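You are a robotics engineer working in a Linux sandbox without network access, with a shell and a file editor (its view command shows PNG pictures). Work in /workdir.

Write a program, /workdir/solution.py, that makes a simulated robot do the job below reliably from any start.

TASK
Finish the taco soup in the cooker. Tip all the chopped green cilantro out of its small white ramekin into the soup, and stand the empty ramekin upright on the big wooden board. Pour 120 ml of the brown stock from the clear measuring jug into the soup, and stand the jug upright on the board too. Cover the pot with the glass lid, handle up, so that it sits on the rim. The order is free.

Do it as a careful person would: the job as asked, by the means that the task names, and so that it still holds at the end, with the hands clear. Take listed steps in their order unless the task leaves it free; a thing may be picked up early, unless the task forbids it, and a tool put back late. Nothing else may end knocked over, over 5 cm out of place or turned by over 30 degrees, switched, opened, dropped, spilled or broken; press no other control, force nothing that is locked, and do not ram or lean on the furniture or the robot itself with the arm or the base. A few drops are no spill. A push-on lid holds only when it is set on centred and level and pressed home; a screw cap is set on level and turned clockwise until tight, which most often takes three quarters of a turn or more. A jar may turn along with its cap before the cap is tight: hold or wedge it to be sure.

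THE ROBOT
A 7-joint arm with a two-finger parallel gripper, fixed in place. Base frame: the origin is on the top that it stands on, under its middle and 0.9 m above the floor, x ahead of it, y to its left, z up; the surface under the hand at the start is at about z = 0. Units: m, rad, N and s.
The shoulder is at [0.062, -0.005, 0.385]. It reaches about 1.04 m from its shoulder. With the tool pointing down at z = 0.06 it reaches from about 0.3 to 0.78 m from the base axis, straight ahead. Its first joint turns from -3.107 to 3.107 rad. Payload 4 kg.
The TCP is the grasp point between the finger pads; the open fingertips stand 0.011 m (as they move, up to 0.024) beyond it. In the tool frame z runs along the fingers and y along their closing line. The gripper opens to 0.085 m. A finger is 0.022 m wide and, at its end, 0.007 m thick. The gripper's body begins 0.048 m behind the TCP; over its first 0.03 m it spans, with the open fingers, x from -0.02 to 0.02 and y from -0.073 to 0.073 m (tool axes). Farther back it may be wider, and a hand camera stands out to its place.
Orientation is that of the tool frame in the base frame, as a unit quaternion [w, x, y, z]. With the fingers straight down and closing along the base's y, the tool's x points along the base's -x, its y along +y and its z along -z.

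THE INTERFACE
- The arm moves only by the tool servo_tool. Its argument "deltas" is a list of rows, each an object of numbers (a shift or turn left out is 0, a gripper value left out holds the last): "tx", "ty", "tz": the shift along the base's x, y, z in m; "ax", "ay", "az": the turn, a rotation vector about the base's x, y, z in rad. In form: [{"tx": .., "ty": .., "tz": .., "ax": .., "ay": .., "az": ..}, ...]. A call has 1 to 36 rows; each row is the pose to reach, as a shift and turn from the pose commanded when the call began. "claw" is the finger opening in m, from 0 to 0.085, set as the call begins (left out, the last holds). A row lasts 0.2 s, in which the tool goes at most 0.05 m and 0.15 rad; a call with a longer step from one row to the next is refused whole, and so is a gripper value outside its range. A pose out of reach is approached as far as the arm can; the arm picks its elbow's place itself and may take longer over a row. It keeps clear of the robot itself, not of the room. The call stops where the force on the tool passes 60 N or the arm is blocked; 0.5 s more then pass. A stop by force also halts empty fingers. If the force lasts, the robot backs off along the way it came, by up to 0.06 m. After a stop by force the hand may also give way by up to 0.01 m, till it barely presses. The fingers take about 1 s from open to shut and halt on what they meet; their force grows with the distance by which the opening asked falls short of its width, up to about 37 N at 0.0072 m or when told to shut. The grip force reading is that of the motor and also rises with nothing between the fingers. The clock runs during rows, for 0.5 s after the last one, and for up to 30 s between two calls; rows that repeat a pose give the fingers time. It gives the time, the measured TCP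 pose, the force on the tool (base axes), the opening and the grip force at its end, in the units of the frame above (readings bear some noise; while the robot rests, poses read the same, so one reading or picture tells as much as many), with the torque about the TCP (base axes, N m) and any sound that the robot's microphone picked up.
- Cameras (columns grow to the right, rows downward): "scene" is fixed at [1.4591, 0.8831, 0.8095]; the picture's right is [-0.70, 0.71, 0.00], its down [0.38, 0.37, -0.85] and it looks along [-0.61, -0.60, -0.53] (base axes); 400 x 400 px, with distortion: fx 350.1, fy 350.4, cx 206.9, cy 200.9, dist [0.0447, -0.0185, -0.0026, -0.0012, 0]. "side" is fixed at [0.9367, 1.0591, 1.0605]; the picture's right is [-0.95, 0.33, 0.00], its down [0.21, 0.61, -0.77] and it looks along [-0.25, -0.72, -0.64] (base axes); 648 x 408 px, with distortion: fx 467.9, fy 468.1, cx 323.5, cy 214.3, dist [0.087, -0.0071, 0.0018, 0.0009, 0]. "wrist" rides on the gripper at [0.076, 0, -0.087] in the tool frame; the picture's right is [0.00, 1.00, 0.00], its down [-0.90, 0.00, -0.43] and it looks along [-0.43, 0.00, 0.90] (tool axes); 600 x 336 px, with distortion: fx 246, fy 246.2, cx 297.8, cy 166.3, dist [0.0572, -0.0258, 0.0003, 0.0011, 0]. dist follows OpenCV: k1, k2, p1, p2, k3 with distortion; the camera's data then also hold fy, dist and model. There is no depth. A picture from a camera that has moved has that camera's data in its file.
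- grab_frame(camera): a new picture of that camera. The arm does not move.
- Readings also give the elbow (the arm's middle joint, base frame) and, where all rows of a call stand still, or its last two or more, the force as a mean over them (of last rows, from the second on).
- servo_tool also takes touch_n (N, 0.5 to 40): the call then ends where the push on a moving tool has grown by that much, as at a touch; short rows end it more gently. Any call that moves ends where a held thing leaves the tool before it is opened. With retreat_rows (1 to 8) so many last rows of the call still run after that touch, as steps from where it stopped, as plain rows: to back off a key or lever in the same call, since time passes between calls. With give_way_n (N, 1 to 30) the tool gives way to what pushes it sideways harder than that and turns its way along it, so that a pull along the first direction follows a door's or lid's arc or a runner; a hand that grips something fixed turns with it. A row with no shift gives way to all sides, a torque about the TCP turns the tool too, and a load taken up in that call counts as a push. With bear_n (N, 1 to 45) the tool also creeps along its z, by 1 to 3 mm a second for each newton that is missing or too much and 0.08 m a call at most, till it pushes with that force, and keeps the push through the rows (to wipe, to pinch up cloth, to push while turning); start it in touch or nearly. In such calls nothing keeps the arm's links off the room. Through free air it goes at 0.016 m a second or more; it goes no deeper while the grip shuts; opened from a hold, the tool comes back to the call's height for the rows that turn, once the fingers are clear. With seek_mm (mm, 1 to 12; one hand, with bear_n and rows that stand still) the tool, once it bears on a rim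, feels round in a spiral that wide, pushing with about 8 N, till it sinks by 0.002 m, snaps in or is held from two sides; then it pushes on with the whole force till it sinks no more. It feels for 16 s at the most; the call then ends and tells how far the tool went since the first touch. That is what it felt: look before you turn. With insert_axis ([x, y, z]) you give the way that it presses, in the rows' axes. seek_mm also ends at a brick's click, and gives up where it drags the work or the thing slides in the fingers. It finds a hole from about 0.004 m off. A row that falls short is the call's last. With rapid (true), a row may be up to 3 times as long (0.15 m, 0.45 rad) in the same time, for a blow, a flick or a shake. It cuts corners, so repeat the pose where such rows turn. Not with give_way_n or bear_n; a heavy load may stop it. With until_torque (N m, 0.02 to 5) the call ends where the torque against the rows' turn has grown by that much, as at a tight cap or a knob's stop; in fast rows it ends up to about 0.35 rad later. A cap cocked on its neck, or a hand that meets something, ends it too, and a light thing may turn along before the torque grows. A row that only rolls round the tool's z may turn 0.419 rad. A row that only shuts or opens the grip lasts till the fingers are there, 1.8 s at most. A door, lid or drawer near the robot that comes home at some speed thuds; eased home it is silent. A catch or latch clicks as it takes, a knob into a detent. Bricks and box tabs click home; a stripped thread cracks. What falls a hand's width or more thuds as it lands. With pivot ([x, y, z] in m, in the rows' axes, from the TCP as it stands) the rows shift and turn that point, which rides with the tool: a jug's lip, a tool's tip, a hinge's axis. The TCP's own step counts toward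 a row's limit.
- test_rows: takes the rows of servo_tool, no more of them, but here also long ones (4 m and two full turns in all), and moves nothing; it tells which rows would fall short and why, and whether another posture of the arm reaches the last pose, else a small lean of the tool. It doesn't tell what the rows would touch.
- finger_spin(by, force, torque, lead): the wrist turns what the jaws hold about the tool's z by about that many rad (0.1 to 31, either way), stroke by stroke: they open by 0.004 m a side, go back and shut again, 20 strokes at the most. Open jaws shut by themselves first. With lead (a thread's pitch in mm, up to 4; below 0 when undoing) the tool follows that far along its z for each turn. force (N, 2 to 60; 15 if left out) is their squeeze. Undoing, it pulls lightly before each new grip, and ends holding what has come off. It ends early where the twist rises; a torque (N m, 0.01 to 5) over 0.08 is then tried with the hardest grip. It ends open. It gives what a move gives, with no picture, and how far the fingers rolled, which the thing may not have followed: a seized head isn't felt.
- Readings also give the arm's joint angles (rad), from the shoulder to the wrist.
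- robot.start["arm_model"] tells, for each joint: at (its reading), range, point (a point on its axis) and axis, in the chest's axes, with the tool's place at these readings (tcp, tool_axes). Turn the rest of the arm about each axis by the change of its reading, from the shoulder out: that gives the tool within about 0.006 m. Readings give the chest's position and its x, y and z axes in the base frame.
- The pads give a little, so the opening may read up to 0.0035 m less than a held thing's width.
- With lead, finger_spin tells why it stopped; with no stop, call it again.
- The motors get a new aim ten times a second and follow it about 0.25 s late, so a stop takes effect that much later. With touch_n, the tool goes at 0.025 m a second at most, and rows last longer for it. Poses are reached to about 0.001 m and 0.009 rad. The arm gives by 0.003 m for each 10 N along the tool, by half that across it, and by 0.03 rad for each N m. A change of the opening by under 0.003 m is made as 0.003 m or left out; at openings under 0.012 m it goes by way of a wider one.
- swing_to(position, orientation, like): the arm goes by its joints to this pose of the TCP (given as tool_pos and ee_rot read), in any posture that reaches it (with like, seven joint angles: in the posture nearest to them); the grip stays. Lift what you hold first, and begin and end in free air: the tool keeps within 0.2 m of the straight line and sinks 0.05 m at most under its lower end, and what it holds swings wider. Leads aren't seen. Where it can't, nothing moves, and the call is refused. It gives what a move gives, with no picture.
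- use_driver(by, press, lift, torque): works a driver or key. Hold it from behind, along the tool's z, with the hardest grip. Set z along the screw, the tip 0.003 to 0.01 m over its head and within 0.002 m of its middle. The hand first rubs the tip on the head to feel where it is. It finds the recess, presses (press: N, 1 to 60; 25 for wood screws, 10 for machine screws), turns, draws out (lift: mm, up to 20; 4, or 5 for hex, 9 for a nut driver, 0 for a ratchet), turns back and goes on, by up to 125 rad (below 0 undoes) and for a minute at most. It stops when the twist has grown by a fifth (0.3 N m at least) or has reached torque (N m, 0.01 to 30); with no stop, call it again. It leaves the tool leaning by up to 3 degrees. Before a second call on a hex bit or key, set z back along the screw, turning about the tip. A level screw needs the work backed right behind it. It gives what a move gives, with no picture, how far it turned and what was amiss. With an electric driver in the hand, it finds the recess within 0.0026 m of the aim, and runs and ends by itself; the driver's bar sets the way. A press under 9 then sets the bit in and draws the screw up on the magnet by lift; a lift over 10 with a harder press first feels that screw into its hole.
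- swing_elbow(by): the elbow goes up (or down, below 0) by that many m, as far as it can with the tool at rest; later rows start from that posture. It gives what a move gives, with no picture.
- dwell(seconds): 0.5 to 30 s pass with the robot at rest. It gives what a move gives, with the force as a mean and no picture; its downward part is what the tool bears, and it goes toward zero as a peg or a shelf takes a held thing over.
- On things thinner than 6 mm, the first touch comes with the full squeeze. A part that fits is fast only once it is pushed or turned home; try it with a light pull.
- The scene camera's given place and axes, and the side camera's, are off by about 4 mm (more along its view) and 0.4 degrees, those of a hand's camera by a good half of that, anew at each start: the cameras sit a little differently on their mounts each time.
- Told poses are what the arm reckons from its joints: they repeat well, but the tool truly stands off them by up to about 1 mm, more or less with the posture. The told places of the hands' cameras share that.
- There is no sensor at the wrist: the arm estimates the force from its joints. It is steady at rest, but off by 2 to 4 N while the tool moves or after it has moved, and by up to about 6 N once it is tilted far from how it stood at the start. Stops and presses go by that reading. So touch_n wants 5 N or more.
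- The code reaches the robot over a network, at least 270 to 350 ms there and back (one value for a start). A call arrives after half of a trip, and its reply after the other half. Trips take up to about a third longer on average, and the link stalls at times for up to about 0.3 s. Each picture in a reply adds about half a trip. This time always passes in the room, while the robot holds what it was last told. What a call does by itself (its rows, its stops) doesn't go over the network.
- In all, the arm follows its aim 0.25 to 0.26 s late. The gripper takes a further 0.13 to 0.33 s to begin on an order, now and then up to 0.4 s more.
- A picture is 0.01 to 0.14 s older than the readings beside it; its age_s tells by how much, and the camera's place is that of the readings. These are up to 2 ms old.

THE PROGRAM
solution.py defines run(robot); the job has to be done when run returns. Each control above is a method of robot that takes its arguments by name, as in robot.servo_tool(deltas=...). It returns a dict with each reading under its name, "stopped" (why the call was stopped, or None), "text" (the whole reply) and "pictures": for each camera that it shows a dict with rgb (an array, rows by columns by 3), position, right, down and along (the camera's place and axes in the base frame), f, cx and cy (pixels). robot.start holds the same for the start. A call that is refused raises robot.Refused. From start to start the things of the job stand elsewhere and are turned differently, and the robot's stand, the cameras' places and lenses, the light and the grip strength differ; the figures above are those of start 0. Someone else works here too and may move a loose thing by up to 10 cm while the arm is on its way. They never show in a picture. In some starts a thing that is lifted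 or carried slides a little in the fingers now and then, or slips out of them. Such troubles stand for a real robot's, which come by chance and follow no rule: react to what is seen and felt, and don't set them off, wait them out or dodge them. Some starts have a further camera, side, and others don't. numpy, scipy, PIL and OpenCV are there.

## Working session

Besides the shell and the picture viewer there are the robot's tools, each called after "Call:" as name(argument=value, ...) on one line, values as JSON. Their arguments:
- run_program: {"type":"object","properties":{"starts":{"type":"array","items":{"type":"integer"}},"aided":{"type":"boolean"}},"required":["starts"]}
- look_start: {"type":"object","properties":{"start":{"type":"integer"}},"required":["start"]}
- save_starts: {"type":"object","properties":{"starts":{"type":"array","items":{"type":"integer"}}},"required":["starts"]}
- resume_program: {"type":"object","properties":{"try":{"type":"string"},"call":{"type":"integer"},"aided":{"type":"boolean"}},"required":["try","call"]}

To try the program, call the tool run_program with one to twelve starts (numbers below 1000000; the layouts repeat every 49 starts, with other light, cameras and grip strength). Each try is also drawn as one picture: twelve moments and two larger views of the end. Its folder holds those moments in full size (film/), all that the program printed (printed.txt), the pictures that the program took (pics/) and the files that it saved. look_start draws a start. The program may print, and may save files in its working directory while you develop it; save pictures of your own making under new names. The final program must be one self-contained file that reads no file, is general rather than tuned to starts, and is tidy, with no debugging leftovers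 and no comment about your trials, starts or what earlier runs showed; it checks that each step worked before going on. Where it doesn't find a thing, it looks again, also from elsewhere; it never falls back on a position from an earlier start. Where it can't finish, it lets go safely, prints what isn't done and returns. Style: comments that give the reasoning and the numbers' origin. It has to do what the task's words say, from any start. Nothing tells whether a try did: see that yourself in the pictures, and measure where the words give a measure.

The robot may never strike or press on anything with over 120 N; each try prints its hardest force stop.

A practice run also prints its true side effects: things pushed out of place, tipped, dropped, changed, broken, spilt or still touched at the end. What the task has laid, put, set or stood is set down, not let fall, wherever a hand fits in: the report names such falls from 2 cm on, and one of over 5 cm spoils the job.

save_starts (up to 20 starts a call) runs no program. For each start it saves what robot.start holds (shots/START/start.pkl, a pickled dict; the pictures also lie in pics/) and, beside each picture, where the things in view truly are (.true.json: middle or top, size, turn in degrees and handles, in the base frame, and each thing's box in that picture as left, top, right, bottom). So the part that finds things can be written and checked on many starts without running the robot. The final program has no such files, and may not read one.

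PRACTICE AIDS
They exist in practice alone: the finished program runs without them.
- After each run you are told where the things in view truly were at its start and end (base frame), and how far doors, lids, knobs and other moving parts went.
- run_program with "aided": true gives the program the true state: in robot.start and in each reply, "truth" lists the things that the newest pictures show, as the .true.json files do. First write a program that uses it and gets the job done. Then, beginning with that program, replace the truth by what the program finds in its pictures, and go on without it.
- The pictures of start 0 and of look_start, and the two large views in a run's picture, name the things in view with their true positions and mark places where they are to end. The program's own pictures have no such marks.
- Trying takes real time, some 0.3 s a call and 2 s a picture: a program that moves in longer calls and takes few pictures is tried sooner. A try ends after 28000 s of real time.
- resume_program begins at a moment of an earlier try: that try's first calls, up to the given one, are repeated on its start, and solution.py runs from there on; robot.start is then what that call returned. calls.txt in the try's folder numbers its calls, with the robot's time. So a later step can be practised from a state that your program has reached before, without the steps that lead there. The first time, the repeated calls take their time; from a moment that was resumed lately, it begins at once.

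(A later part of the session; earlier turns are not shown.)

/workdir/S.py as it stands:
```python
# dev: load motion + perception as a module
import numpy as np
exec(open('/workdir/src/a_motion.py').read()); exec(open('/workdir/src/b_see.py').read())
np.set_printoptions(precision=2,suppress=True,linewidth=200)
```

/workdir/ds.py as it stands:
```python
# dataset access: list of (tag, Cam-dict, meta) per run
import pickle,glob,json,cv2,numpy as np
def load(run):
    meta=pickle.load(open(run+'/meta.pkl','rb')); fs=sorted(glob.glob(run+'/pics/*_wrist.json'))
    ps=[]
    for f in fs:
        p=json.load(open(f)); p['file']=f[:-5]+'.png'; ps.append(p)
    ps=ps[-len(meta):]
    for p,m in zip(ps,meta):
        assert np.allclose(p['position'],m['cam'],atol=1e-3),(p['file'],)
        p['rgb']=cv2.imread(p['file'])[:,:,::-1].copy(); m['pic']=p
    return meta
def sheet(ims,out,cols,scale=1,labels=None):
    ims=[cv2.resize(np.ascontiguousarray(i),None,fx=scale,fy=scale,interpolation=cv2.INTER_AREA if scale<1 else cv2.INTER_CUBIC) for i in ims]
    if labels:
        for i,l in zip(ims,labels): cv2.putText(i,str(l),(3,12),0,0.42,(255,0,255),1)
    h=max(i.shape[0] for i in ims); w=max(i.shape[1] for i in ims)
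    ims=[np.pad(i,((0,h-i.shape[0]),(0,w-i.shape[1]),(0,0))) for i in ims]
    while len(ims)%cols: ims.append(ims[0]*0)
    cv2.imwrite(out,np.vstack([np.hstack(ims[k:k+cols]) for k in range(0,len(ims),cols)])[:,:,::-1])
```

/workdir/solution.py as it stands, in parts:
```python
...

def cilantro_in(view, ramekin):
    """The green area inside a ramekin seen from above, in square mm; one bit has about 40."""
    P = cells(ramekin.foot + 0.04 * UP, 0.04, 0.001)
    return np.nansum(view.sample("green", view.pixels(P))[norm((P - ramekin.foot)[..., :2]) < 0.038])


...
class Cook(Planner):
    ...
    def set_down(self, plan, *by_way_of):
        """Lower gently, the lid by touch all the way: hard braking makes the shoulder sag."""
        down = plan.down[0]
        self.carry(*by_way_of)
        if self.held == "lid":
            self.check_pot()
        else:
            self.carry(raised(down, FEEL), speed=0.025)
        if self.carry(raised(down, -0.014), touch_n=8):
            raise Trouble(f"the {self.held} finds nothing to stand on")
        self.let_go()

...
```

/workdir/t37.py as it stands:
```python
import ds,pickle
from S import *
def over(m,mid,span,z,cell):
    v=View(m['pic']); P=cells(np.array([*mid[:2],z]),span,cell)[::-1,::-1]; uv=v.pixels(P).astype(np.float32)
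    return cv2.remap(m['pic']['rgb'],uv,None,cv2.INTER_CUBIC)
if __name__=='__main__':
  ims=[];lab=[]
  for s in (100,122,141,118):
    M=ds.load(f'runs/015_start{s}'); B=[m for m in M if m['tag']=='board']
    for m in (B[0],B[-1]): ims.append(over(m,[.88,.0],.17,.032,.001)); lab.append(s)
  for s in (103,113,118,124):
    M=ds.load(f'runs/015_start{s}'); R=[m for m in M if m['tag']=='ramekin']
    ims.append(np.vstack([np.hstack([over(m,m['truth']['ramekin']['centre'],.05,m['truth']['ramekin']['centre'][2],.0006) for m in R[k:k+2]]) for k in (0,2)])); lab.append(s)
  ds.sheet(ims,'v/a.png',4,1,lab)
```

Call:
run_program(starts=[1029,1044,1012,1023,1006,1005,1038,1045,1001,1018,1048,1028])

```text
start 1029: the program ran to its end; ended at 651 s after 241 calls; force stops 0; side effects: none; picture: runs/018_start1029/film.png
truly, at the start (base frame, m): cilantro ramekin middle [0.588, 0.103, 0.023], turned 140.0 degrees; cooker pot middle [0.55, -0.15, 0.14], turned 180.0 degrees; wooden board middle [1.027, -0.044, 0.016], turned -177.0 degrees; measuring jug middle [0.902, 0.358, 0.073], turned 66.0 degrees; glass lid middle [0.051, 0.385, 0.04], turned 1.0 degrees; cooker pot rim top [0.55, -0.15, 0.193], turned 180.0 degrees; multi-cooker middle [0.548, -0.148, 0.097], turned 180.0 degrees; cooker dial middle [0.583, 0.031, 0.082], turned to 180.0 degrees (shut 0.0, open 180.0)
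truly, at the end (base frame, m): cilantro ramekin middle [0.89, -0.035, 0.055], turned -175.0 degrees; cooker pot middle [0.55, -0.15, 0.14], turned 180.0 degrees; wooden board middle [1.027, -0.044, 0.016], turned -177.0 degrees; measuring jug middle [0.8, 0.115, 0.105], turned 37.0 degrees; glass lid middle [0.55, -0.151, 0.233], turned -180.0 degrees; cooker pot rim top [0.55, -0.15, 0.193], turned 180.0 degrees; multi-cooker middle [0.548, -0.148, 0.097], turned 180.0 degrees; cooker dial middle [0.583, 0.031, 0.082], turned to 180.0 degrees (shut 0.0, open 180.0)
truly, parts that move: cooker dial turns from 0 (shut) to 180 (open) degrees: 180 at the start, 180 to 180 on the way, 180 at the end; cilantro stem turns from -100 (shut) to 100 (open) degrees: -2 at the start, -2 to -2 on the way, -2 at the end; thermometer needle turns from -115 (shut) to 115 (open) degrees: -1 at the start, -2.1 to -1 on the way, -2.1 at the end; cilantro stem tip turns from -100 (shut) to 100 (open) degrees: -0.3 at the start, -0.9 to -0.3 on the way, -0.9 at the end; cilantro stem tip turns from -100 (shut) to 100 (open) degrees: -0.9 at the start, -0.9 to -0.9 on the way, -0.9 at the end; cilantro stem tip turns from -100 (shut) to 100 (open) degrees: -0.3 at the start, -0.3 to -0.3 on the way, -0.3 at the end; top right island unit drawer slides from 0 (shut) to 475 (open) mm: 0 at the start, 0 to 0 on the way, 0 at the end; second right island unit drawer slides from 0 (shut) to 475 (open) mm: 0 at the start, 0 to 0 on the way, 0 at the end

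start 1044: the program ran to its end; ended at 475 s after 178 calls; force stops 0; side effects: none; picture: runs/018_start1044/film.png
truly, at the start (base frame, m): cilantro ramekin middle [0.603, 0.174, 0.023], turned -87.0 degrees; cooker pot middle [0.65, 0.5, 0.14], turned 0.0 degrees; wooden board middle [0.173, 0.393, 0.016], turned 3.0 degrees; measuring jug middle [0.464, -0.062, 0.073], turned 114.0 degrees; glass lid middle [0.974, 0.011, 0.04], turned 4.0 degrees; cooker pot rim top [0.65, 0.5, 0.193], turned 0.0 degrees
truly, at the end (base frame, m): cilantro ramekin middle [0.276, 0.524, 0.055], turned -91.0 degrees; cooker pot middle [0.65, 0.5, 0.14], turned 0.0 degrees; wooden board middle [0.173, 0.393, 0.016], turned 3.0 degrees; measuring jug middle [0.133, 0.557, 0.105], turned 99.0 degrees; glass lid middle [0.65, 0.502, 0.233], turned 0.0 degrees; cooker pot rim top [0.65, 0.5, 0.193], turned 0.0 degrees; multi-cooker middle [0.652, 0.498, 0.097], turned 0.0 degrees; cooker dial middle [0.617, 0.319, 0.082], turned to 180.0 degrees (shut 0.0, open 180.0)
truly, parts that move: cooker dial turns from 0 (shut) to 180 (open) degrees: 180 at the start, 180 to 180 on the way, 180 at the end; thermometer needle turns from -115 (shut) to 115 (open) degrees: -0.8 at the start, -11 to -0.8 on the way, -11 at the end; cilantro stem turns from -100 (shut) to 100 (open) degrees: -0.3 at the start, -0.6 to -0.3 on the way, -0.6 at the end; cilantro stem tip turns from -100 (shut) to 100 (open) degrees: -0.3 at the start, -0.9 to -0.3 on the way, -0.5 at the end; cilantro stem turns from -100 (shut) to 100 (open) degrees: -0.6 at the start, -0.6 to -0.6 on the way, -0.6 at the end; cilantro stem turns from -100 (shut) to 100 (open) degrees: 0.2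 at the start, 0.2 to 0.2 on the way, 0.2 at the end; cilantro stem tip turns from -100 (shut) to 100 (open) degrees: -0 at the start, -0 to -0 on the way, -0 at the end; cilantro stem tip turns from -100 (shut) to 100 (open) degrees: -0.5 at the start, -0.5 to -0.5 on the way, -0.5 at the end

start 1012: the program ran to its end; ended at 517 s after 187 calls; force stops 0; side effects: none; picture: runs/018_start1012/film.png
truly, at the start (base frame, m): cilantro ramekin middle [0.753, 0.225, 0.023], turned -99.0 degrees; cooker pot middle [0.7, 0.5, 0.14], turned 0.0 degrees; wooden board middle [0.223, 0.393, 0.016], turned 3.0 degrees; measuring jug middle [0.312, 0.044, 0.073], turned 15.0 degrees; glass lid middle [0.944, -0.009, 0.04], turned -91.0 degrees; cooker pot rim top [0.7, 0.5, 0.193], turned 0.0 degrees
truly, at the end (base frame, m): cilantro ramekin middle [0.336, 0.47, 0.055], turned -67.0 degrees; cooker pot middle [0.7, 0.5, 0.14], turned 0.0 degrees; wooden board middle [0.223, 0.393, 0.016], turned 3.0 degrees; measuring jug middle [0.199, 0.512, 0.105], turned -75.0 degrees; glass lid middle [0.702, 0.5, 0.233], turned 1.0 degrees; cooker pot rim top [0.7, 0.5, 0.193], turned 0.0 degrees; multi-cooker middle [0.701, 0.498, 0.097], turned 0.0 degrees; cooker dial middle [0.667, 0.319, 0.082], turned to 180.0 degrees (shut 0.0, open 180.0)
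truly, parts that move: cooker dial turns from 0 (shut) to 180 (open) degrees: 180 at the start, 180 to 180 on the way, 180 at the end; cilantro stem tip turns from -100 (shut) to 100 (open) degrees: -0.9 at the start, -0.9 to -0 on the way, -0.5 at the end; cilantro stem turns from -100 (shut) to 100 (open) degrees: -2 at the start, -2 to -0.3 on the way, -0.6 at the end; thermometer needle turns from -115 (shut) to 115 (open) degrees: -0.9 at the start, -2 to -0.9 on the way, -2 at the end; cilantro stem tip turns from -100 (shut) to 100 (open) degrees: -0.5 at the start, -0.5 to -0.5 on the way, -0.5 at the end; cilantro stem turns from -100 (shut) to 100 (open) degrees: -0.6 at the start, -0.6 to -0.6 on the way, -0.6 at the end; cilantro stem turns from -100 (shut) to 100 (open) degrees: 0.2 at the start, 0.2 to 0.2 on the way, 0.2 at the end; cilantro stem tip turns from -100 (shut) to 100 (open) degrees: -0 at the start, -0 to -0 on the way, -0 at the end

start 1023: the program ran to its end; ended at 566 s after 216 calls; force stops 0; side effects: none; picture: runs/018_start1023/film.png
truly, at the start (base frame, m): cilantro ramekin middle [0.516, 0.171, 0.023], turned 105.0 degrees; cooker pot middle [0.55, -0.15, 0.14], turned 180.0 degrees; wooden board middle [1.027, -0.044, 0.016], turned -177.0 degrees; measuring jug middle [0.901, 0.331, 0.073], turned -149.0 degrees; glass lid middle [0.119, 0.32, 0.04], turned 93.0 degrees; cooker pot rim top [0.55, -0.15, 0.193], turned 180.0 degrees
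truly, at the end (base frame, m): cilantro ramekin middle [0.893, 0.008, 0.055], turned 135.0 degrees; cooker pot middle [0.55, -0.15, 0.14], turned 180.0 degrees; wooden board middle [1.027, -0.044, 0.016], turned -177.0 degrees; measuring jug middle [0.77, 0.101, 0.105], turned -153.0 degrees; glass lid middle [0.549, -0.152, 0.233], turned 1.0 degrees; cooker pot rim top [0.55, -0.15, 0.193], turned 180.0 degrees; multi-cooker middle [0.548, -0.148, 0.097], turned 180.0 degrees; cooker dial middle [0.583, 0.031, 0.082], turned to 180.0 degrees (shut 0.0, open 180.0)
truly, parts that move: cilantro stem tip turns from -100 (shut) to 100 (open) degrees: -0.9 at the start, -0.9 to -0.9 on the way, -0.9 at the end; cilantro stem turns from -100 (shut) to 100 (open) degrees: -2 at the start, -2 to -2 on the way, -2 at the end; cilantro stem tip turns from -100 (shut) to 100 (open) degrees: -0.3 at the start, -0.3 to -0.3 on the way, -0.3 at the end; cooker dial turns from 0 (shut) to 180 (open) degrees: 180 at the start, 180 to 180 on the way, 180 at the end; thermometer needle turns from -115 (shut) to 115 (open) degrees: -0.9 at the start, -5.4 to -0.9 on the way, -5.4 at the end; cilantro stem tip turns from -100 (shut) to 100 (open) degrees: -0.3 at the start, -0.9 to -0.3 on the way, -0.3 at the end; top right island unit drawer slides from 0 (shut) to 475 (open) mm: 0 at the start, 0 to 0 on the way, 0 at the end; dial turns from 0 (shut) to 355 (open) degrees: 0 at the start, 0 to 0 on the way, 0 at the end
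cover_pot: the lid is no longer where it was

start 1006: the program ran to its end; ended at 507 s after 180 calls; force stops 0; side effects: none; picture: runs/018_start1006/film.png
truly, at the start (base frame, m): cilantro ramekin middle [0.262, -0.779, 0.023], turned 85.0 degrees; cooker pot middle [0.5, -0.6, 0.14], turned -90.0 degrees; wooden board middle [0.393, -0.123, 0.016], turned -87.0 degrees; measuring jug middle [-0.001, -0.251, 0.073], turned 171.0 degrees; glass lid middle [-0.018, -0.842, 0.04], turned -1.0 degrees; cooker pot rim top [0.5, -0.6, 0.193], turned -90.0 degrees
truly, at the end (base frame, m): cilantro ramekin middle [0.542, -0.116, 0.055], turned 169.0 degrees; cooker pot middle [0.5, -0.6, 0.14], turned -90.0 degrees; wooden board middle [0.393, -0.123, 0.016], turned -87.0 degrees; measuring jug middle [0.559, -0.283, 0.105], turned -32.0 degrees; glass lid middle [0.502, -0.601, 0.233], turned 90.0 degrees; cooker pot rim top [0.5, -0.6, 0.193], turned -90.0 degrees; multi-cooker middle [0.498, -0.602, 0.097], turned -90.0 degrees; cooker dial middle [0.319, -0.567, 0.082], turned to 180.0 degrees (shut 0.0, open 180.0)
truly, parts that move: cooker dial turns from 0 (shut) to 180 (open) degrees: 180 at the start, 180 to 180 on the way, 180 at the end; cilantro stem turns from -100 (shut) to 100 (open) degrees: -2 at the start, -2 to -0.6 on the way, -2 at the end; thermometer needle turns from -115 (shut) to 115 (open) degrees: -1 at the start, -1.2 to -1 on the way, -1.2 at the end; cilantro stem tip turns from -100 (shut) to 100 (open) degrees: -0.3 at the start, -0.9 to -0.3 on the way, -0.9 at the end; cilantro stem turns from -100 (shut) to 100 (open) degrees: -0.6 at the start, -0.6 to -0.6 on the way, -0.6 at the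 end; cilantro stem turns from -100 (shut) to 100 (open) degrees: -1.5 at the start, -1.5 to -1.5 on the way, -1.5 at the end; dial turns from 0 (shut) to 355 (open) degrees: 0 at the start, 0 to 0 on the way, 0 at the end

start 1005: the program ran to its end; ended at 520 s after 186 calls; force stops 0; side effects: none; picture: runs/018_start1005/film.png
truly, at the start (base frame, m): cilantro ramekin middle [0.53, -0.22, 0.023], turned -131.0 degrees; cooker pot middle [0.707, 0.0, 0.14], turned -45.0 degrees; wooden board middle [0.294, 0.262, 0.016], turned -42.0 degrees; measuring jug middle [0.155, -0.261, 0.073], turned -42.0 degrees; glass lid middle [0.686, -0.662, 0.04], turned -53.0 degrees; cooker pot rim top [0.707, 0.0, 0.193], turned -45.0 degrees
truly, at the end (base frame, m): cilantro ramekin middle [0.385, 0.381, 0.055], turned -109.0 degrees; cooker pot middle [0.707, 0.0, 0.14], turned -45.0 degrees; wooden board middle [0.294, 0.262, 0.016], turned -42.0 degrees; measuring jug middle [0.47, 0.252, 0.105], turned -139.0 degrees; glass lid middle [0.709, 0.0, 0.233], turned -45.0 degrees; cooker pot rim top [0.707, 0.0, 0.193], turned -45.0 degrees; multi-cooker middle [0.707, -0.002, 0.097], turned -45.0 degrees
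truly, parts that move: cilantro stem tip turns from -100 (shut) to 100 (open) degrees: -0.9 at the start, -0.9 to -0.3 on the way, -0.5 at the end; cilantro stem turns from -100 (shut) to 100 (open) degrees: -2 at the start, -2 to -2 on the way, -2 at the end; thermometer needle turns from -115 (shut) to 115 (open) degrees: -0.8 at the start, -1.9 to -0.8 on the way, -1.9 at the end; cooker dial turns from 0 (shut) to 180 (open) degrees: 180 at the start, 180 to 180 on the way, 180 at the end; cilantro stem turns from -100 (shut) to 100 (open) degrees: -0.6 at the start, -0.6 to -0.6 on the way, -0.6 at the end; cilantro stem turns from -100 (shut) to 100 (open) degrees: 0.2 at the start, 0.2 to 0.2 on the way, 0.2 at the end; dial turns from 0 (shut) to 355 (open) degrees: 0 at the start, 0 to 0 on the way, 0 at the end

start 1038: the program ran to its end; ended at 468 s after 178 calls; force stops 0; side effects: none; picture: runs/018_start1038/film.png
truly, at the start (base frame, m): cilantro ramekin middle [0.514, 0.19, 0.023], turned -107.0 degrees; cooker pot middle [0.6, 0.5, 0.14], turned 0.0 degrees; wooden board middle [0.123, 0.393, 0.016], turned 3.0 degrees; measuring jug middle [0.512, 0.018, 0.073], turned -153.0 degrees; glass lid middle [0.9, 0.02, 0.04], turned 0.0 degrees; cooker pot rim top [0.6, 0.5, 0.193], turned 0.0 degrees
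truly, at the end (base frame, m): cilantro ramekin middle [0.22, 0.533, 0.055], turned -1.0 degrees; cooker pot middle [0.6, 0.5, 0.14], turned 0.0 degrees; wooden board middle [0.123, 0.393, 0.016], turned 3.0 degrees; measuring jug middle [0.038, 0.523, 0.105], turned -136.0 degrees; glass lid middle [0.601, 0.5, 0.233], turned 0.0 degrees; cooker pot rim top [0.6, 0.5, 0.193], turned 0.0 degrees; multi-cooker middle [0.602, 0.498, 0.097], turned 0.0 degrees
truly, parts that move: cooker dial turns from 0 (shut) to 180 (open) degrees: 180 at the start, 180 to 180 on the way, 180 at the end; thermometer needle turns from -115 (shut) to 115 (open) degrees: -0.8 at the start, -0.9 to -0.8 on the way, -0.9 at the end; cilantro stem turns from -100 (shut) to 100 (open) degrees: -0.3 at the start, -0.3 to 0.2 on the way, 0.2 at the end; cilantro stem tip turns from -100 (shut) to 100 (open) degrees: -0.2 at the start, -0.2 to -0.2 on the way, -0.2 at the end; cilantro stem tip turns from -100 (shut) to 100 (open) degrees: -0.3 at the start, -0.3 to -0.3 on the way, -0.3 at the end; cilantro stem tip turns from -100 (shut) to 100 (open) degrees: -0.3 at the start, -0.5 to -0.3 on the way, -0.5 at the end; cilantro stem turns from -100 (shut) to 100 (open) degrees: -0.6 at the start, -0.6 to -0.6 on the way, -0.6 at the end; cilantro stem turns from -100 (shut) to 100 (open) degrees: 0.2 at the start, 0.2 to 0.2 on the way, 0.2 at the end

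start 1045: the program ran to its end; ended at 563 s after 212 calls; force stops 0; side effects: none; picture: runs/018_start1045/film.png
truly, at the start (base frame, m): cilantro ramekin middle [0.501, 0.097, 0.023], turned -168.0 degrees; cooker pot middle [0.55, -0.15, 0.14], turned 180.0 degrees; wooden board middle [1.027, -0.044, 0.016], turned -177.0 degrees; measuring jug middle [0.872, 0.37, 0.073], turned -75.0 degrees; glass lid middle [0.06, 0.339, 0.04], turned -158.0 degrees; cooker pot rim top [0.55, -0.15, 0.193], turned 180.0 degrees
truly, at the end (base frame, m): cilantro ramekin middle [0.898, 0.004, 0.055], turned -137.0 degrees; cooker pot middle [0.55, -0.15, 0.14], turned 180.0 degrees; wooden board middle [1.027, -0.044, 0.016], turned -177.0 degrees; measuring jug middle [0.779, 0.09, 0.105], turned -109.0 degrees; glass lid middle [0.55, -0.152, 0.233], turned 0.0 degrees; cooker pot rim top [0.55, -0.15, 0.193], turned 180.0 degrees; multi-cooker middle [0.548, -0.148, 0.097], turned 180.0 degrees; cooker dial middle [0.583, 0.031, 0.082], turned to 180.0 degrees (shut 0.0, open 180.0)
truly, parts that move: cilantro stem turns from -100 (shut) to 100 (open) degrees: -2 at the start, -2 to -2 on the way, -2 at the end; cooker dial turns from 0 (shut) to 180 (open) degrees: 180 at the start, 180 to 180 on the way, 180 at the end; thermometer needle turns from -115 (shut) to 115 (open) degrees: -0.9 at the start, -11.6 to -0.9 on the way, -11.6 at the end; cilantro stem tip turns from -100 (shut) to 100 (open) degrees: -0.3 at the start, -0.9 to -0.3 on the way, -0.3 at the end; cilantro stem tip turns from -100 (shut) to 100 (open) degrees: -0.9 at the start, -0.9 to -0.9 on the way, -0.9 at the end; cilantro stem tip turns from -100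 (shut) to 100 (open) degrees: -0.3 at the start, -0.3 to -0.3 on the way, -0.3 at the end; dial turns from 0 (shut) to 355 (open) degrees: 0 at the start, 0 to 0 on the way, 0 at the end; top right island unit drawer slides from 0 (shut) to 475 (open) mm: 0 at the start, 0 to 0 on the way, 0 at the end

start 1001: the program ran to its end; ended at 405 s after 150 calls; force stops 0; side effects: none; picture: runs/018_start1001/film.png
truly, at the start (base frame, m): cilantro ramekin middle [0.759, 0.243, 0.023], turned -93.0 degrees; cooker pot middle [0.6, 0.5, 0.14], turned 0.0 degrees; wooden board middle [0.123, 0.393, 0.016], turned 3.0 degrees; measuring jug middle [0.398, -0.03, 0.073], turned 43.0 degrees; glass lid middle [0.782, -0.041, 0.04], turned 176.0 degrees; cooker pot rim top [0.6, 0.5, 0.193], turned 0.0 degrees
truly, at the end (base frame, m): cilantro ramekin middle [0.111, 0.54, 0.055], turned -2.0 degrees; cooker pot middle [0.6, 0.5, 0.14], turned 0.0 degrees; wooden board middle [0.123, 0.393, 0.016], turned 3.0 degrees; measuring jug middle [0.263, 0.522, 0.105], turned 41.0 degrees; glass lid middle [0.6, 0.502, 0.233], turned -180.0 degrees; cooker pot rim top [0.6, 0.5, 0.193], turned 0.0 degrees; multi-cooker middle [0.602, 0.498, 0.097], turned 0.0 degrees; cooker dial middle [0.567, 0.319, 0.082], turned to 180.0 degrees (shut 0.0, open 180.0)
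truly, parts that move: cooker dial turns from 0 (shut) to 180 (open) degrees: 180 at the start, 180 to 180 on the way, 180 at the end; thermometer needle turns from -115 (shut) to 115 (open) degrees: -0.8 at the start, -0.9 to -0.8 on the way, -0.9 at the end; cilantro stem turns from -100 (shut) to 100 (open) degrees: -0.3 at the start, -2 to -0.3 on the way, -2 at the end; cilantro stem tip turns from -100 (shut) to 100 (open) degrees: -0.2 at the start, -0.9 to -0.2 on the way, -0.5 at the end; cilantro stem tip turns from -100 (shut) to 100 (open) degrees: -0.2 at the start, -0.2 to -0.2 on the way, -0.2 at the end; cilantro stem tip turns from -100 (shut) to 100 (open) degrees: -0.3 at the start, -0.3 to -0.3 on the way, -0.3 at the end; cilantro stem tip turns from -100 (shut) to 100 (open) degrees: -0 at the start, -0 to -0 on the way, -0 at the end; cilantro stem tip turns from -100 (shut) to 100 (open) degrees: -0.5 at the start, -0.5 to -0.5 on the way, -0.5 at the end

start 1018: the program ran to its end; ended at 515 s after 187 calls; force stops 0; side effects: none; picture: runs/018_start1018/film.png
truly, at the start (base frame, m): cilantro ramekin middle [0.552, 0.211, 0.023], turned -176.0 degrees; cooker pot middle [0.55, 0.5, 0.14], turned 0.0 degrees; wooden board middle [0.073, 0.393, 0.016], turned 3.0 degrees; measuring jug middle [0.571, 0.025, 0.073], turned 164.0 degrees; glass lid middle [0.925, -0.031, 0.04], turned -10.0 degrees; cooker pot rim top [0.55, 0.5, 0.193], turned 0.0 degrees
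truly, at the end (base frame, m): cilantro ramekin middle [0.236, 0.518, 0.055], turned 132.0 degrees; cooker pot middle [0.55, 0.5, 0.14], turned 0.0 degrees; wooden board middle [0.073, 0.393, 0.016], turned 3.0 degrees; measuring jug middle [0.077, 0.526, 0.105], turned -137.0 degrees; glass lid middle [0.55, 0.501, 0.233], turned 0.0 degrees; cooker pot rim top [0.55, 0.5, 0.193], turned 0.0 degrees; multi-cooker middle [0.551, 0.498, 0.097], turned 0.0 degrees; cooker dial middle [0.517, 0.319, 0.082], turned to 180.0 degrees (shut 0.0, open 180.0)
truly, parts that move: cooker dial turns from 0 (shut) to 180 (open) degrees: 180 at the start, 180 to 180 on the way, 180 at the end; thermometer needle turns from -115 (shut) to 115 (open) degrees: -1 at the start, -4.9 to -1 on the way, -4.9 at the end; cilantro stem turns from -100 (shut) to 100 (open) degrees: -0.3 at the start, -0.3 to -0.3 on the way, -0.3 at the end; cilantro stem tip turns from -100 (shut) to 100 (open) degrees: -0.3 at the start, -0.5 to -0.3 on the way, -0.5 at the end; dial turns from 0 (shut) to 355 (open) degrees: 0 at the start, 0 to 0 on the way, 0 at the end; cilantro stem turns from -100 (shut) to 100 (open) degrees: -0.6 at the start, -0.6 to -0.6 on the way, -0.6 at the end; cilantro stem turns from -100 (shut) to 100 (open) degrees: 0.2 at the start, 0.2 to 0.2 on the way, 0.2 at the end; cilantro stem tip turns from -100 (shut) to 100 (open) degrees: -0.5 at the start, -0.5 to -0.5 on the way, -0.5 at the end

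start 1048: the program ran to its end; ended at 442 s after 163 calls; force stops 0; side effects: none; picture: runs/018_start1048/film.png
truly, at the start (base frame, m): cilantro ramekin middle [0.463, 0.109, 0.023], turned -141.0 degrees; cooker pot middle [0.55, -0.15, 0.14], turned 180.0 degrees; wooden board middle [1.027, -0.044, 0.016], turned -177.0 degrees; measuring jug middle [0.698, 0.301, 0.073], turned 27.0 degrees; glass lid middle [0.115, 0.346, 0.04], turned -99.0 degrees; cooker pot rim top [0.55, -0.15, 0.193], turned 180.0 degrees
truly, at the end (base frame, m): cilantro ramekin middle [0.898, 0.009, 0.055], turned -110.0 degrees; cooker pot middle [0.55, -0.15, 0.14], turned 180.0 degrees; wooden board middle [1.027, -0.044, 0.016], turned -177.0 degrees; measuring jug middle [0.795, 0.118, 0.105], turned 28.0 degrees; glass lid middle [0.55, -0.15, 0.233], turned 180.0 degrees; cooker pot rim top [0.55, -0.15, 0.193], turned 180.0 degrees; multi-cooker middle [0.548, -0.148, 0.097], turned 180.0 degrees; cooker dial middle [0.583, 0.031, 0.082], turned to 180.0 degrees (shut 0.0, open 180.0)
truly, parts that move: cooker dial turns from 0 (shut) to 180 (open) degrees: 180 at the start, 180 to 180 on the way, 180 at the end; thermometer needle turns from -115 (shut) to 115 (open) degrees: -0.9 at the start, -9.8 to -0.9 on the way, -9.8 at the end; cilantro stem tip turns from -100 (shut) to 100 (open) degrees: -0.3 at the start, -0.9 to -0.3 on the way, -0.9 at the end; cilantro stem tip turns from -100 (shut) to 100 (open) degrees: -0.3 at the start, -0.3 to -0.3 on the way, -0.3 at the end; cilantro stem tip turns from -100 (shut) to 100 (open) degrees: -0.9 at the start, -0.9 to -0.9 on the way, -0.9 at the end; top right island unit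 drawer slides from 0 (shut) to 475 (open) mm: 0 at the start, 0 to 0 on the way, 0 at the end; second right island unit drawer slides from 0 (shut) to 475 (open) mm: 0 at the start, 0 to 0 on the way, 0 at the end; dial turns from 0 (shut) to 355 (open) degrees: 0 at the start, 0 to 0 on the way, 0 at the end

start 1028: the program ran to its end; ended at 621 s after 235 calls; force stops 0; side effects: none; picture: runs/018_start1028/film.png
truly, at the start (base frame, m): cilantro ramekin middle [0.544, 0.194, 0.023], turned -92.0 degrees; cooker pot middle [0.65, 0.5, 0.14], turned 0.0 degrees; wooden board middle [0.173, 0.393, 0.016], turned 3.0 degrees; measuring jug middle [0.356, -0.075, 0.073], turned -167.0 degrees; glass lid middle [0.793, -0.046, 0.04], turned 179.0 degrees; cooker pot rim top [0.65, 0.5, 0.193], turned 0.0 degrees
truly, at the end (base frame, m): cilantro ramekin middle [0.274, 0.529, 0.055], turned -90.0 degrees; cooker pot middle [0.65, 0.5, 0.14], turned 0.0 degrees; wooden board middle [0.173, 0.393, 0.016], turned 3.0 degrees; measuring jug middle [0.115, 0.526, 0.105], turned -141.0 degrees; glass lid middle [0.65, 0.503, 0.233], turned 180.0 degrees; cooker pot rim top [0.65, 0.5, 0.193], turned 0.0 degrees; multi-cooker middle [0.651, 0.498, 0.097], turned 0.0 degrees; cooker dial middle [0.617, 0.319, 0.082], turned to 180.0 degrees (shut 0.0, open 180.0)
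truly, parts that move: cooker dial turns from 0 (shut) to 180 (open) degrees: 180 at the start, 180 to 180 on the way, 180 at the end; thermometer needle turns from -115 (shut) to 115 (open) degrees: -0.8 at the start, -1.9 to -0.8 on the way, -1.9 at the end; cilantro stem turns from -100 (shut) to 100 (open) degrees: -0.3 at the start, -2 to -0.3 on the way, -0.6 at the end; cilantro stem tip turns from -100 (shut) to 100 (open) degrees: -0.3 at the start, -0.9 to -0.2 on the way, -0.5 at the end; cilantro stem tip turns from -100 (shut) to 100 (open) degrees: -0.5 at the start, -0.5 to -0.5 on the way, -0.5 at the end; cilantro stem turns from -100 (shut) to 100 (open) degrees: -0.6 at the start, -0.6 to -0.6 on the way, -0.6 at the end; cilantro stem turns from -100 (shut) to 100 (open) degrees: 0.2 at the start, 0.2 to 0.2 on the way, 0.2 at the end; cilantro stem tip turns from -100 (shut) to 100 (open) degrees: -0 at the start, -0 to -0 on the way, -0 at the end
```

```bash
cd /workdir; cp solution.py runs/sol_018_dev.py
for r in runs/018_start*; do echo ${r#runs/018_start} $(grep -E "MEASURE|POUR|cilantro_in|check_pot|TROUBLE|refused|DRAW" $r/log.txt | cut -c1-60 | sed 's/cilantro_in/herb/; s/check_pot/cp/; s/MEASURE//; s/\. / /g; s/\.\]/]/' | tr '\n' ' '); done; cat runs/018_start1029/printed.txt | head; python3 - <<'E'
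import ds,glob
from S import *
from t37 import over
ims=[];lab=[]
for run in sorted(glob.glob('runs/018_start*')):
    M=ds.load(run); m=[m for m in M if m['tag']=='ramekin'][-1]; ims.append(over(m,m['things']['ramekin'][0],.06,.05,.0005)); lab.append(run[14:])
for run in sorted(glob.glob('runs/018_start*')):
    M=ds.load(run); m=M[-1]; ims.append(over(m,m['things']['pot'][0],.24,.2,.002)); lab.append(run[14:])
ds.sheet(ims,'v/a.png',6,1,lab)
E
```

```text
1001 herb 3608 cp 0.40 2 herb 30 [288 286 289] cp 0.38 1 POUR 74.9 [161 167 168] cp 0.24 4
1005 herb 3652 cp 0.50 2 herb 0 [260 257 259] cp 0.35 0 POUR 76.7 [136 134 134] DRAW lid cp 0.31 1
1006 herb 3802 cp 0.43 1 herb 35 [251 250 252] cp 0.52 1 POUR 77.2 [125 131 131] DRAW lid cp 0.32 1
1012 herb 3815 cp 0.46 1 herb 0 [274 275 278] cp 0.49 1 POUR 75.7 [151 158 166 151 142] refused it found no way there; nothing moved [ 0.81 0.81 DRAW lid cp 0.25 0
1018 herb 3822 cp 0.50 3 herb 41 [299 299 298] cp 0.41 1 POUR 74.2 [177 183 181] DRAW lid cp 0.27 1
1023 herb 3726 cp 0.47 1 herb 34 [286] DRAW jug [294 289 293] cp 0.41 1 POUR 74.7 [178 177 178] TROUBLE Trouble('the lid is no longer where it was') ['achie cp 0.31 2
1028 herb 3719 cp 0.39 1 herb 16 [295 296 301] cp 0.44 1 POUR 74.4 [235 235 244] cp 0.43 1 POUR 74.4 [159 161 174 170 175] DRAW lid cp 0.36 1
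1029 herb 3788 cp 0.45 3 herb 114 cp 0.43 2 herb 109 [218 217 217] DRAW jug [217 215 208] cp 0.39 2 POUR 79.5 [99 99 94] cp 0.21 0
1038 herb 3638 cp 0.43 1 herb 31 [215 219 221] cp 0.48 1 POUR 79.3 [ 97 99 103] DRAW lid cp 0.28 1
1044 herb 3729 cp 0.43 2 herb 20 [219 222 220] cp 0.46 1 POUR 79.2 [105 103 105] DRAW lid cp 0.35 1
1045 herb 3825 cp 0.49 2 herb 0 [258 253 255] DRAW jug [253 256 243 253 255] cp 0.40 1 POUR 77.0 [140 140 131] cp 0.26 2
1048 herb 3740 cp 0.48 1 herb 0 [283 287 276] cp 0.37 1 POUR 75.2 [157 150 165 158 150] cp 0.26 1
```

View /workdir/v/a.png

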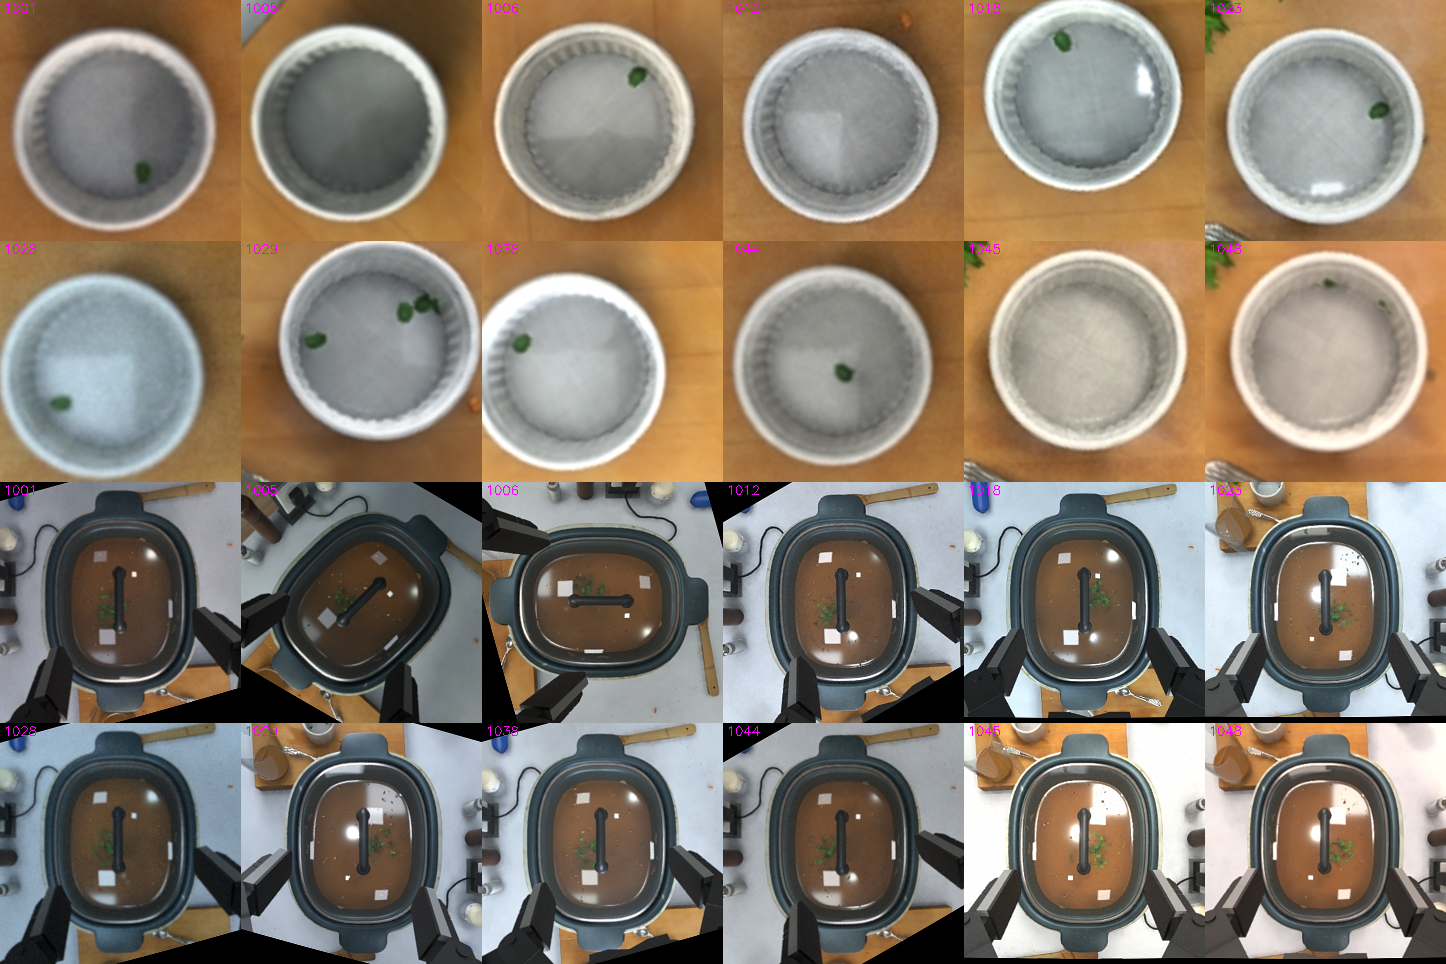

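```bash
cd /workdir && python3 - <<'E'
import ds,glob
from S import *
ims=[];lab=[]
for run in sorted(glob.glob('runs/018_start*'))+['runs/015_start100','runs/015_start118']:
    M=ds.load(run)
    for m in [m for m in M if m['tag']=='tipped ramekin']:
        im=m['pic']['rgb'].astype(float); x=im[110:336,300:520] if m['grip'][0][1]>0 else im[110:336,80:300]
        x=im[110:336,90:510]
        ims.append(np.uint8(255*(x/255)**0.7)); lab.append(run[5:8]+' '+run[14:])
ds.sheet(ims,'v/a.png',4,.95,lab)
E
```

```text
(no output)
```

View /workdir/v/a.png

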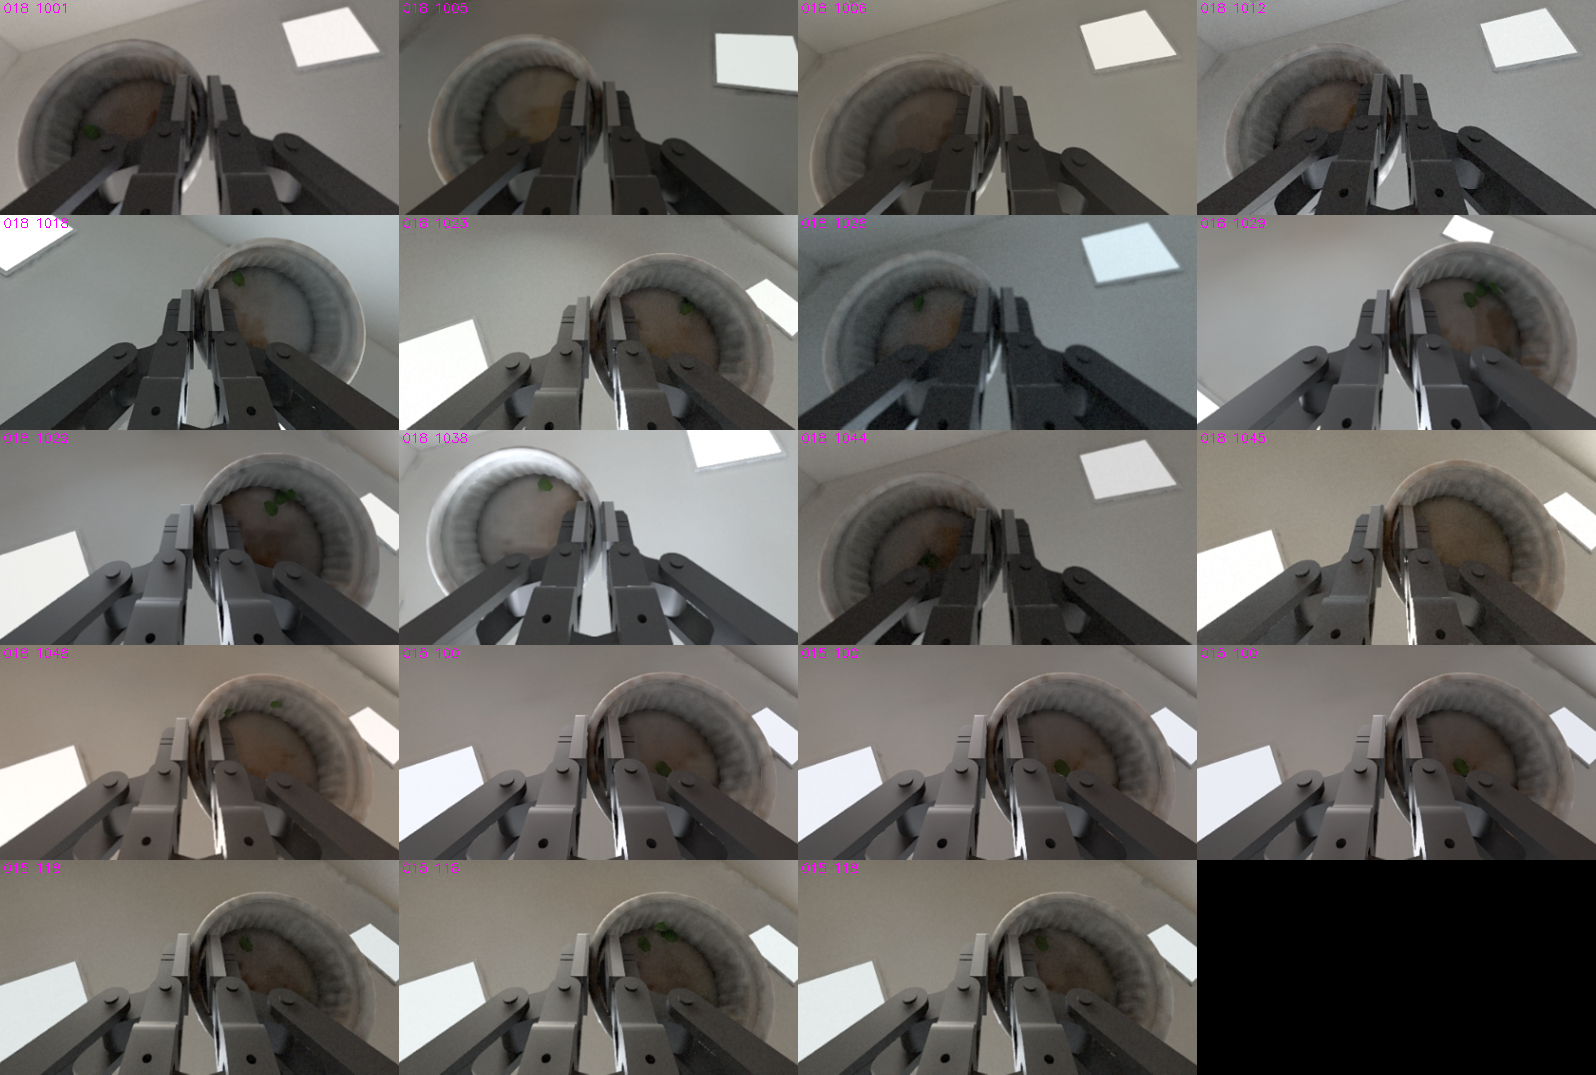

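```bash
cd /workdir && sed -n '/grip jug/,/MEASURE/p' runs/018_start1028/log.txt | cut -c1-110 | grep -v search | head -44; python3 - <<'E'
import ds,glob
from S import *
ims=[];lab=[]
for run in ['runs/018_start1028','runs/018_start1044']:
    M=ds.load(run)
    for m in [m for m in M if m['tag'] in('over jug','tipped jug')]:
        ims.append(m['pic']['rgb']); lab.append(run[14:]+m['tag']+' w%.4f'%m['width'])
ds.sheet(ims,'v/a.png',2,1,lab)
for run in sorted(glob.glob('runs/015_start*')):
    M=ds.load(run); print(run[14:],[(round(m['truth']['jug']['tilt']-np.degrees(m['state'][4]),1),m['width']) for m in M if m['tag']=='tipped jug'])
E
```

```text
grip jug lean 30 around 178 lip 130 shift [-1.05  0.  ] 
   t256.8 w0.0057 p [0.4148, -0.1045, 0.1499] F [-3.1, 1.5, -6.1]
   t263.2 w0.0053 p [0.7175, 0.4492, 0.3872] F [-3.2, 1.5, -4.7]
   check_pot 0.44 1
POUR 74.4
   t267.6 w0.0057 p [0.6724, 0.4813, 0.4267] F [-1.9, 2.2, -4.0]
   t271.6 w0.0057 p [0.654, 0.4931, 0.4087] F [-3.4, 2.6, -2.7]
   t278.4 w0.0057 p [0.6541, 0.4931, 0.4088] F [-3.4, 2.7, -2.5]
   t283.0 w0.0053 p [0.7175, 0.4493, 0.3871] F [-2.6, 2.8, -4.3]
down jug [0.064 0.53  0.177] r 0.53 ease 0.97
   t287.4 w0.0053 p [0.1772, 0.5171, 0.3872] F [-1.5, 2.2, -5.8]
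   t290.4 w0.0053 p [0.1783, 0.5172, 0.2146] F [-2.9, 2.2, -5.1]
   stop stopped in row 4: the force on the tool changed by as much as was aske None 293.0 [0.1788, 0.5177, 0.1
   t293.0 w0.0049 p [0.1788, 0.5177, 0.186] F [-2.6, 2.0, -4.8]
study jug [0.121 0.529 0.032] 42  t 307.6
MEASURE [235. 235. 244.]
grip jug lean 30 around 178 lip 130 shift [-2.1  -1.05] 
   t387.9 w0.0057 p [0.1762, 0.5193, 0.1816] F [-4.0, 1.2, -6.4]
   t394.1 w0.0057 p [0.7143, 0.4465, 0.3878] F [-2.0, 1.2, -4.3]
   check_pot 0.43 1
POUR 74.4
   t399.4 w0.0057 p [0.6716, 0.479, 0.4254] F [-3.5, 3.0, -3.9]
   t403.4 w0.0057 p [0.6535, 0.493, 0.4083] F [-3.4, 3.2, -1.4]
   t410.2 w0.0057 p [0.6537, 0.493, 0.4081] F [-3.8, 3.2, -1.4]
   t414.4 w0.0057 p [0.7139, 0.4463, 0.3874] F [-2.1, 2.1, -2.0]
down jug [0.069 0.538 0.177] r 0.54 ease 1.00
   t418.6 w0.0053 p [0.1827, 0.5191, 0.3875] F [-2.3, 1.8, -5.3]
   t421.6 w0.0053 p [0.1819, 0.5196, 0.2143] F [-2.7, 0.6, -4.0]
   stop stopped in row 4: the force on the tool changed by as much as was aske None 424.4 [0.1833, 0.5205, 0.1
   t424.4 w0.0053 p [0.1833, 0.5205, 0.1787] F [-2.0, 0.1, -3.8]
study jug [0.126 0.536 0.032] 39  t 439.4
MEASURE [159. 161. 174. 170. 175.]
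100 [(np.float64(-1.9), 0.0043)]
103 [(np.float64(-1.2), 0.0056), (np.float64(-1.2), 0.0056)]
113 [(np.float64(-2.2), 0.0049), (np.float64(-3.2), 0.0041), (np.float64(-2.2), 0.0057)]
118 [(np.float64(-1.4), 0.0065), (np.float64(-1.4), 0.0059)]
122 [(np.float64(-1.4), 0.0054), (np.float64(-1.4), 0.0054), (np.float64(-1.4), 0.0061)]
123 [(np.float64(-1.6), 0.0043), (np.float64(-1.6), 0.005)]
124 [(np.float64(-1.3), 0.006), (np.float64(-2.3), 0.006)]
127 [(np.float64(-0.8), 0.0049)]
130 [(np.float64(-1.8), 0.006)]
141 [(np.float64(-1.8), 0.0052), (np.float64(-1.8), 0.0044), (np.float64(-1.8), 0.0052)]
98 [(np.float64(-2.1), 0.0056), (np.float64(-2.1), 0.006), (np.float64(-2.1), 0.006)]
99 [(np.float64(-2.1), 0.0056)]
```

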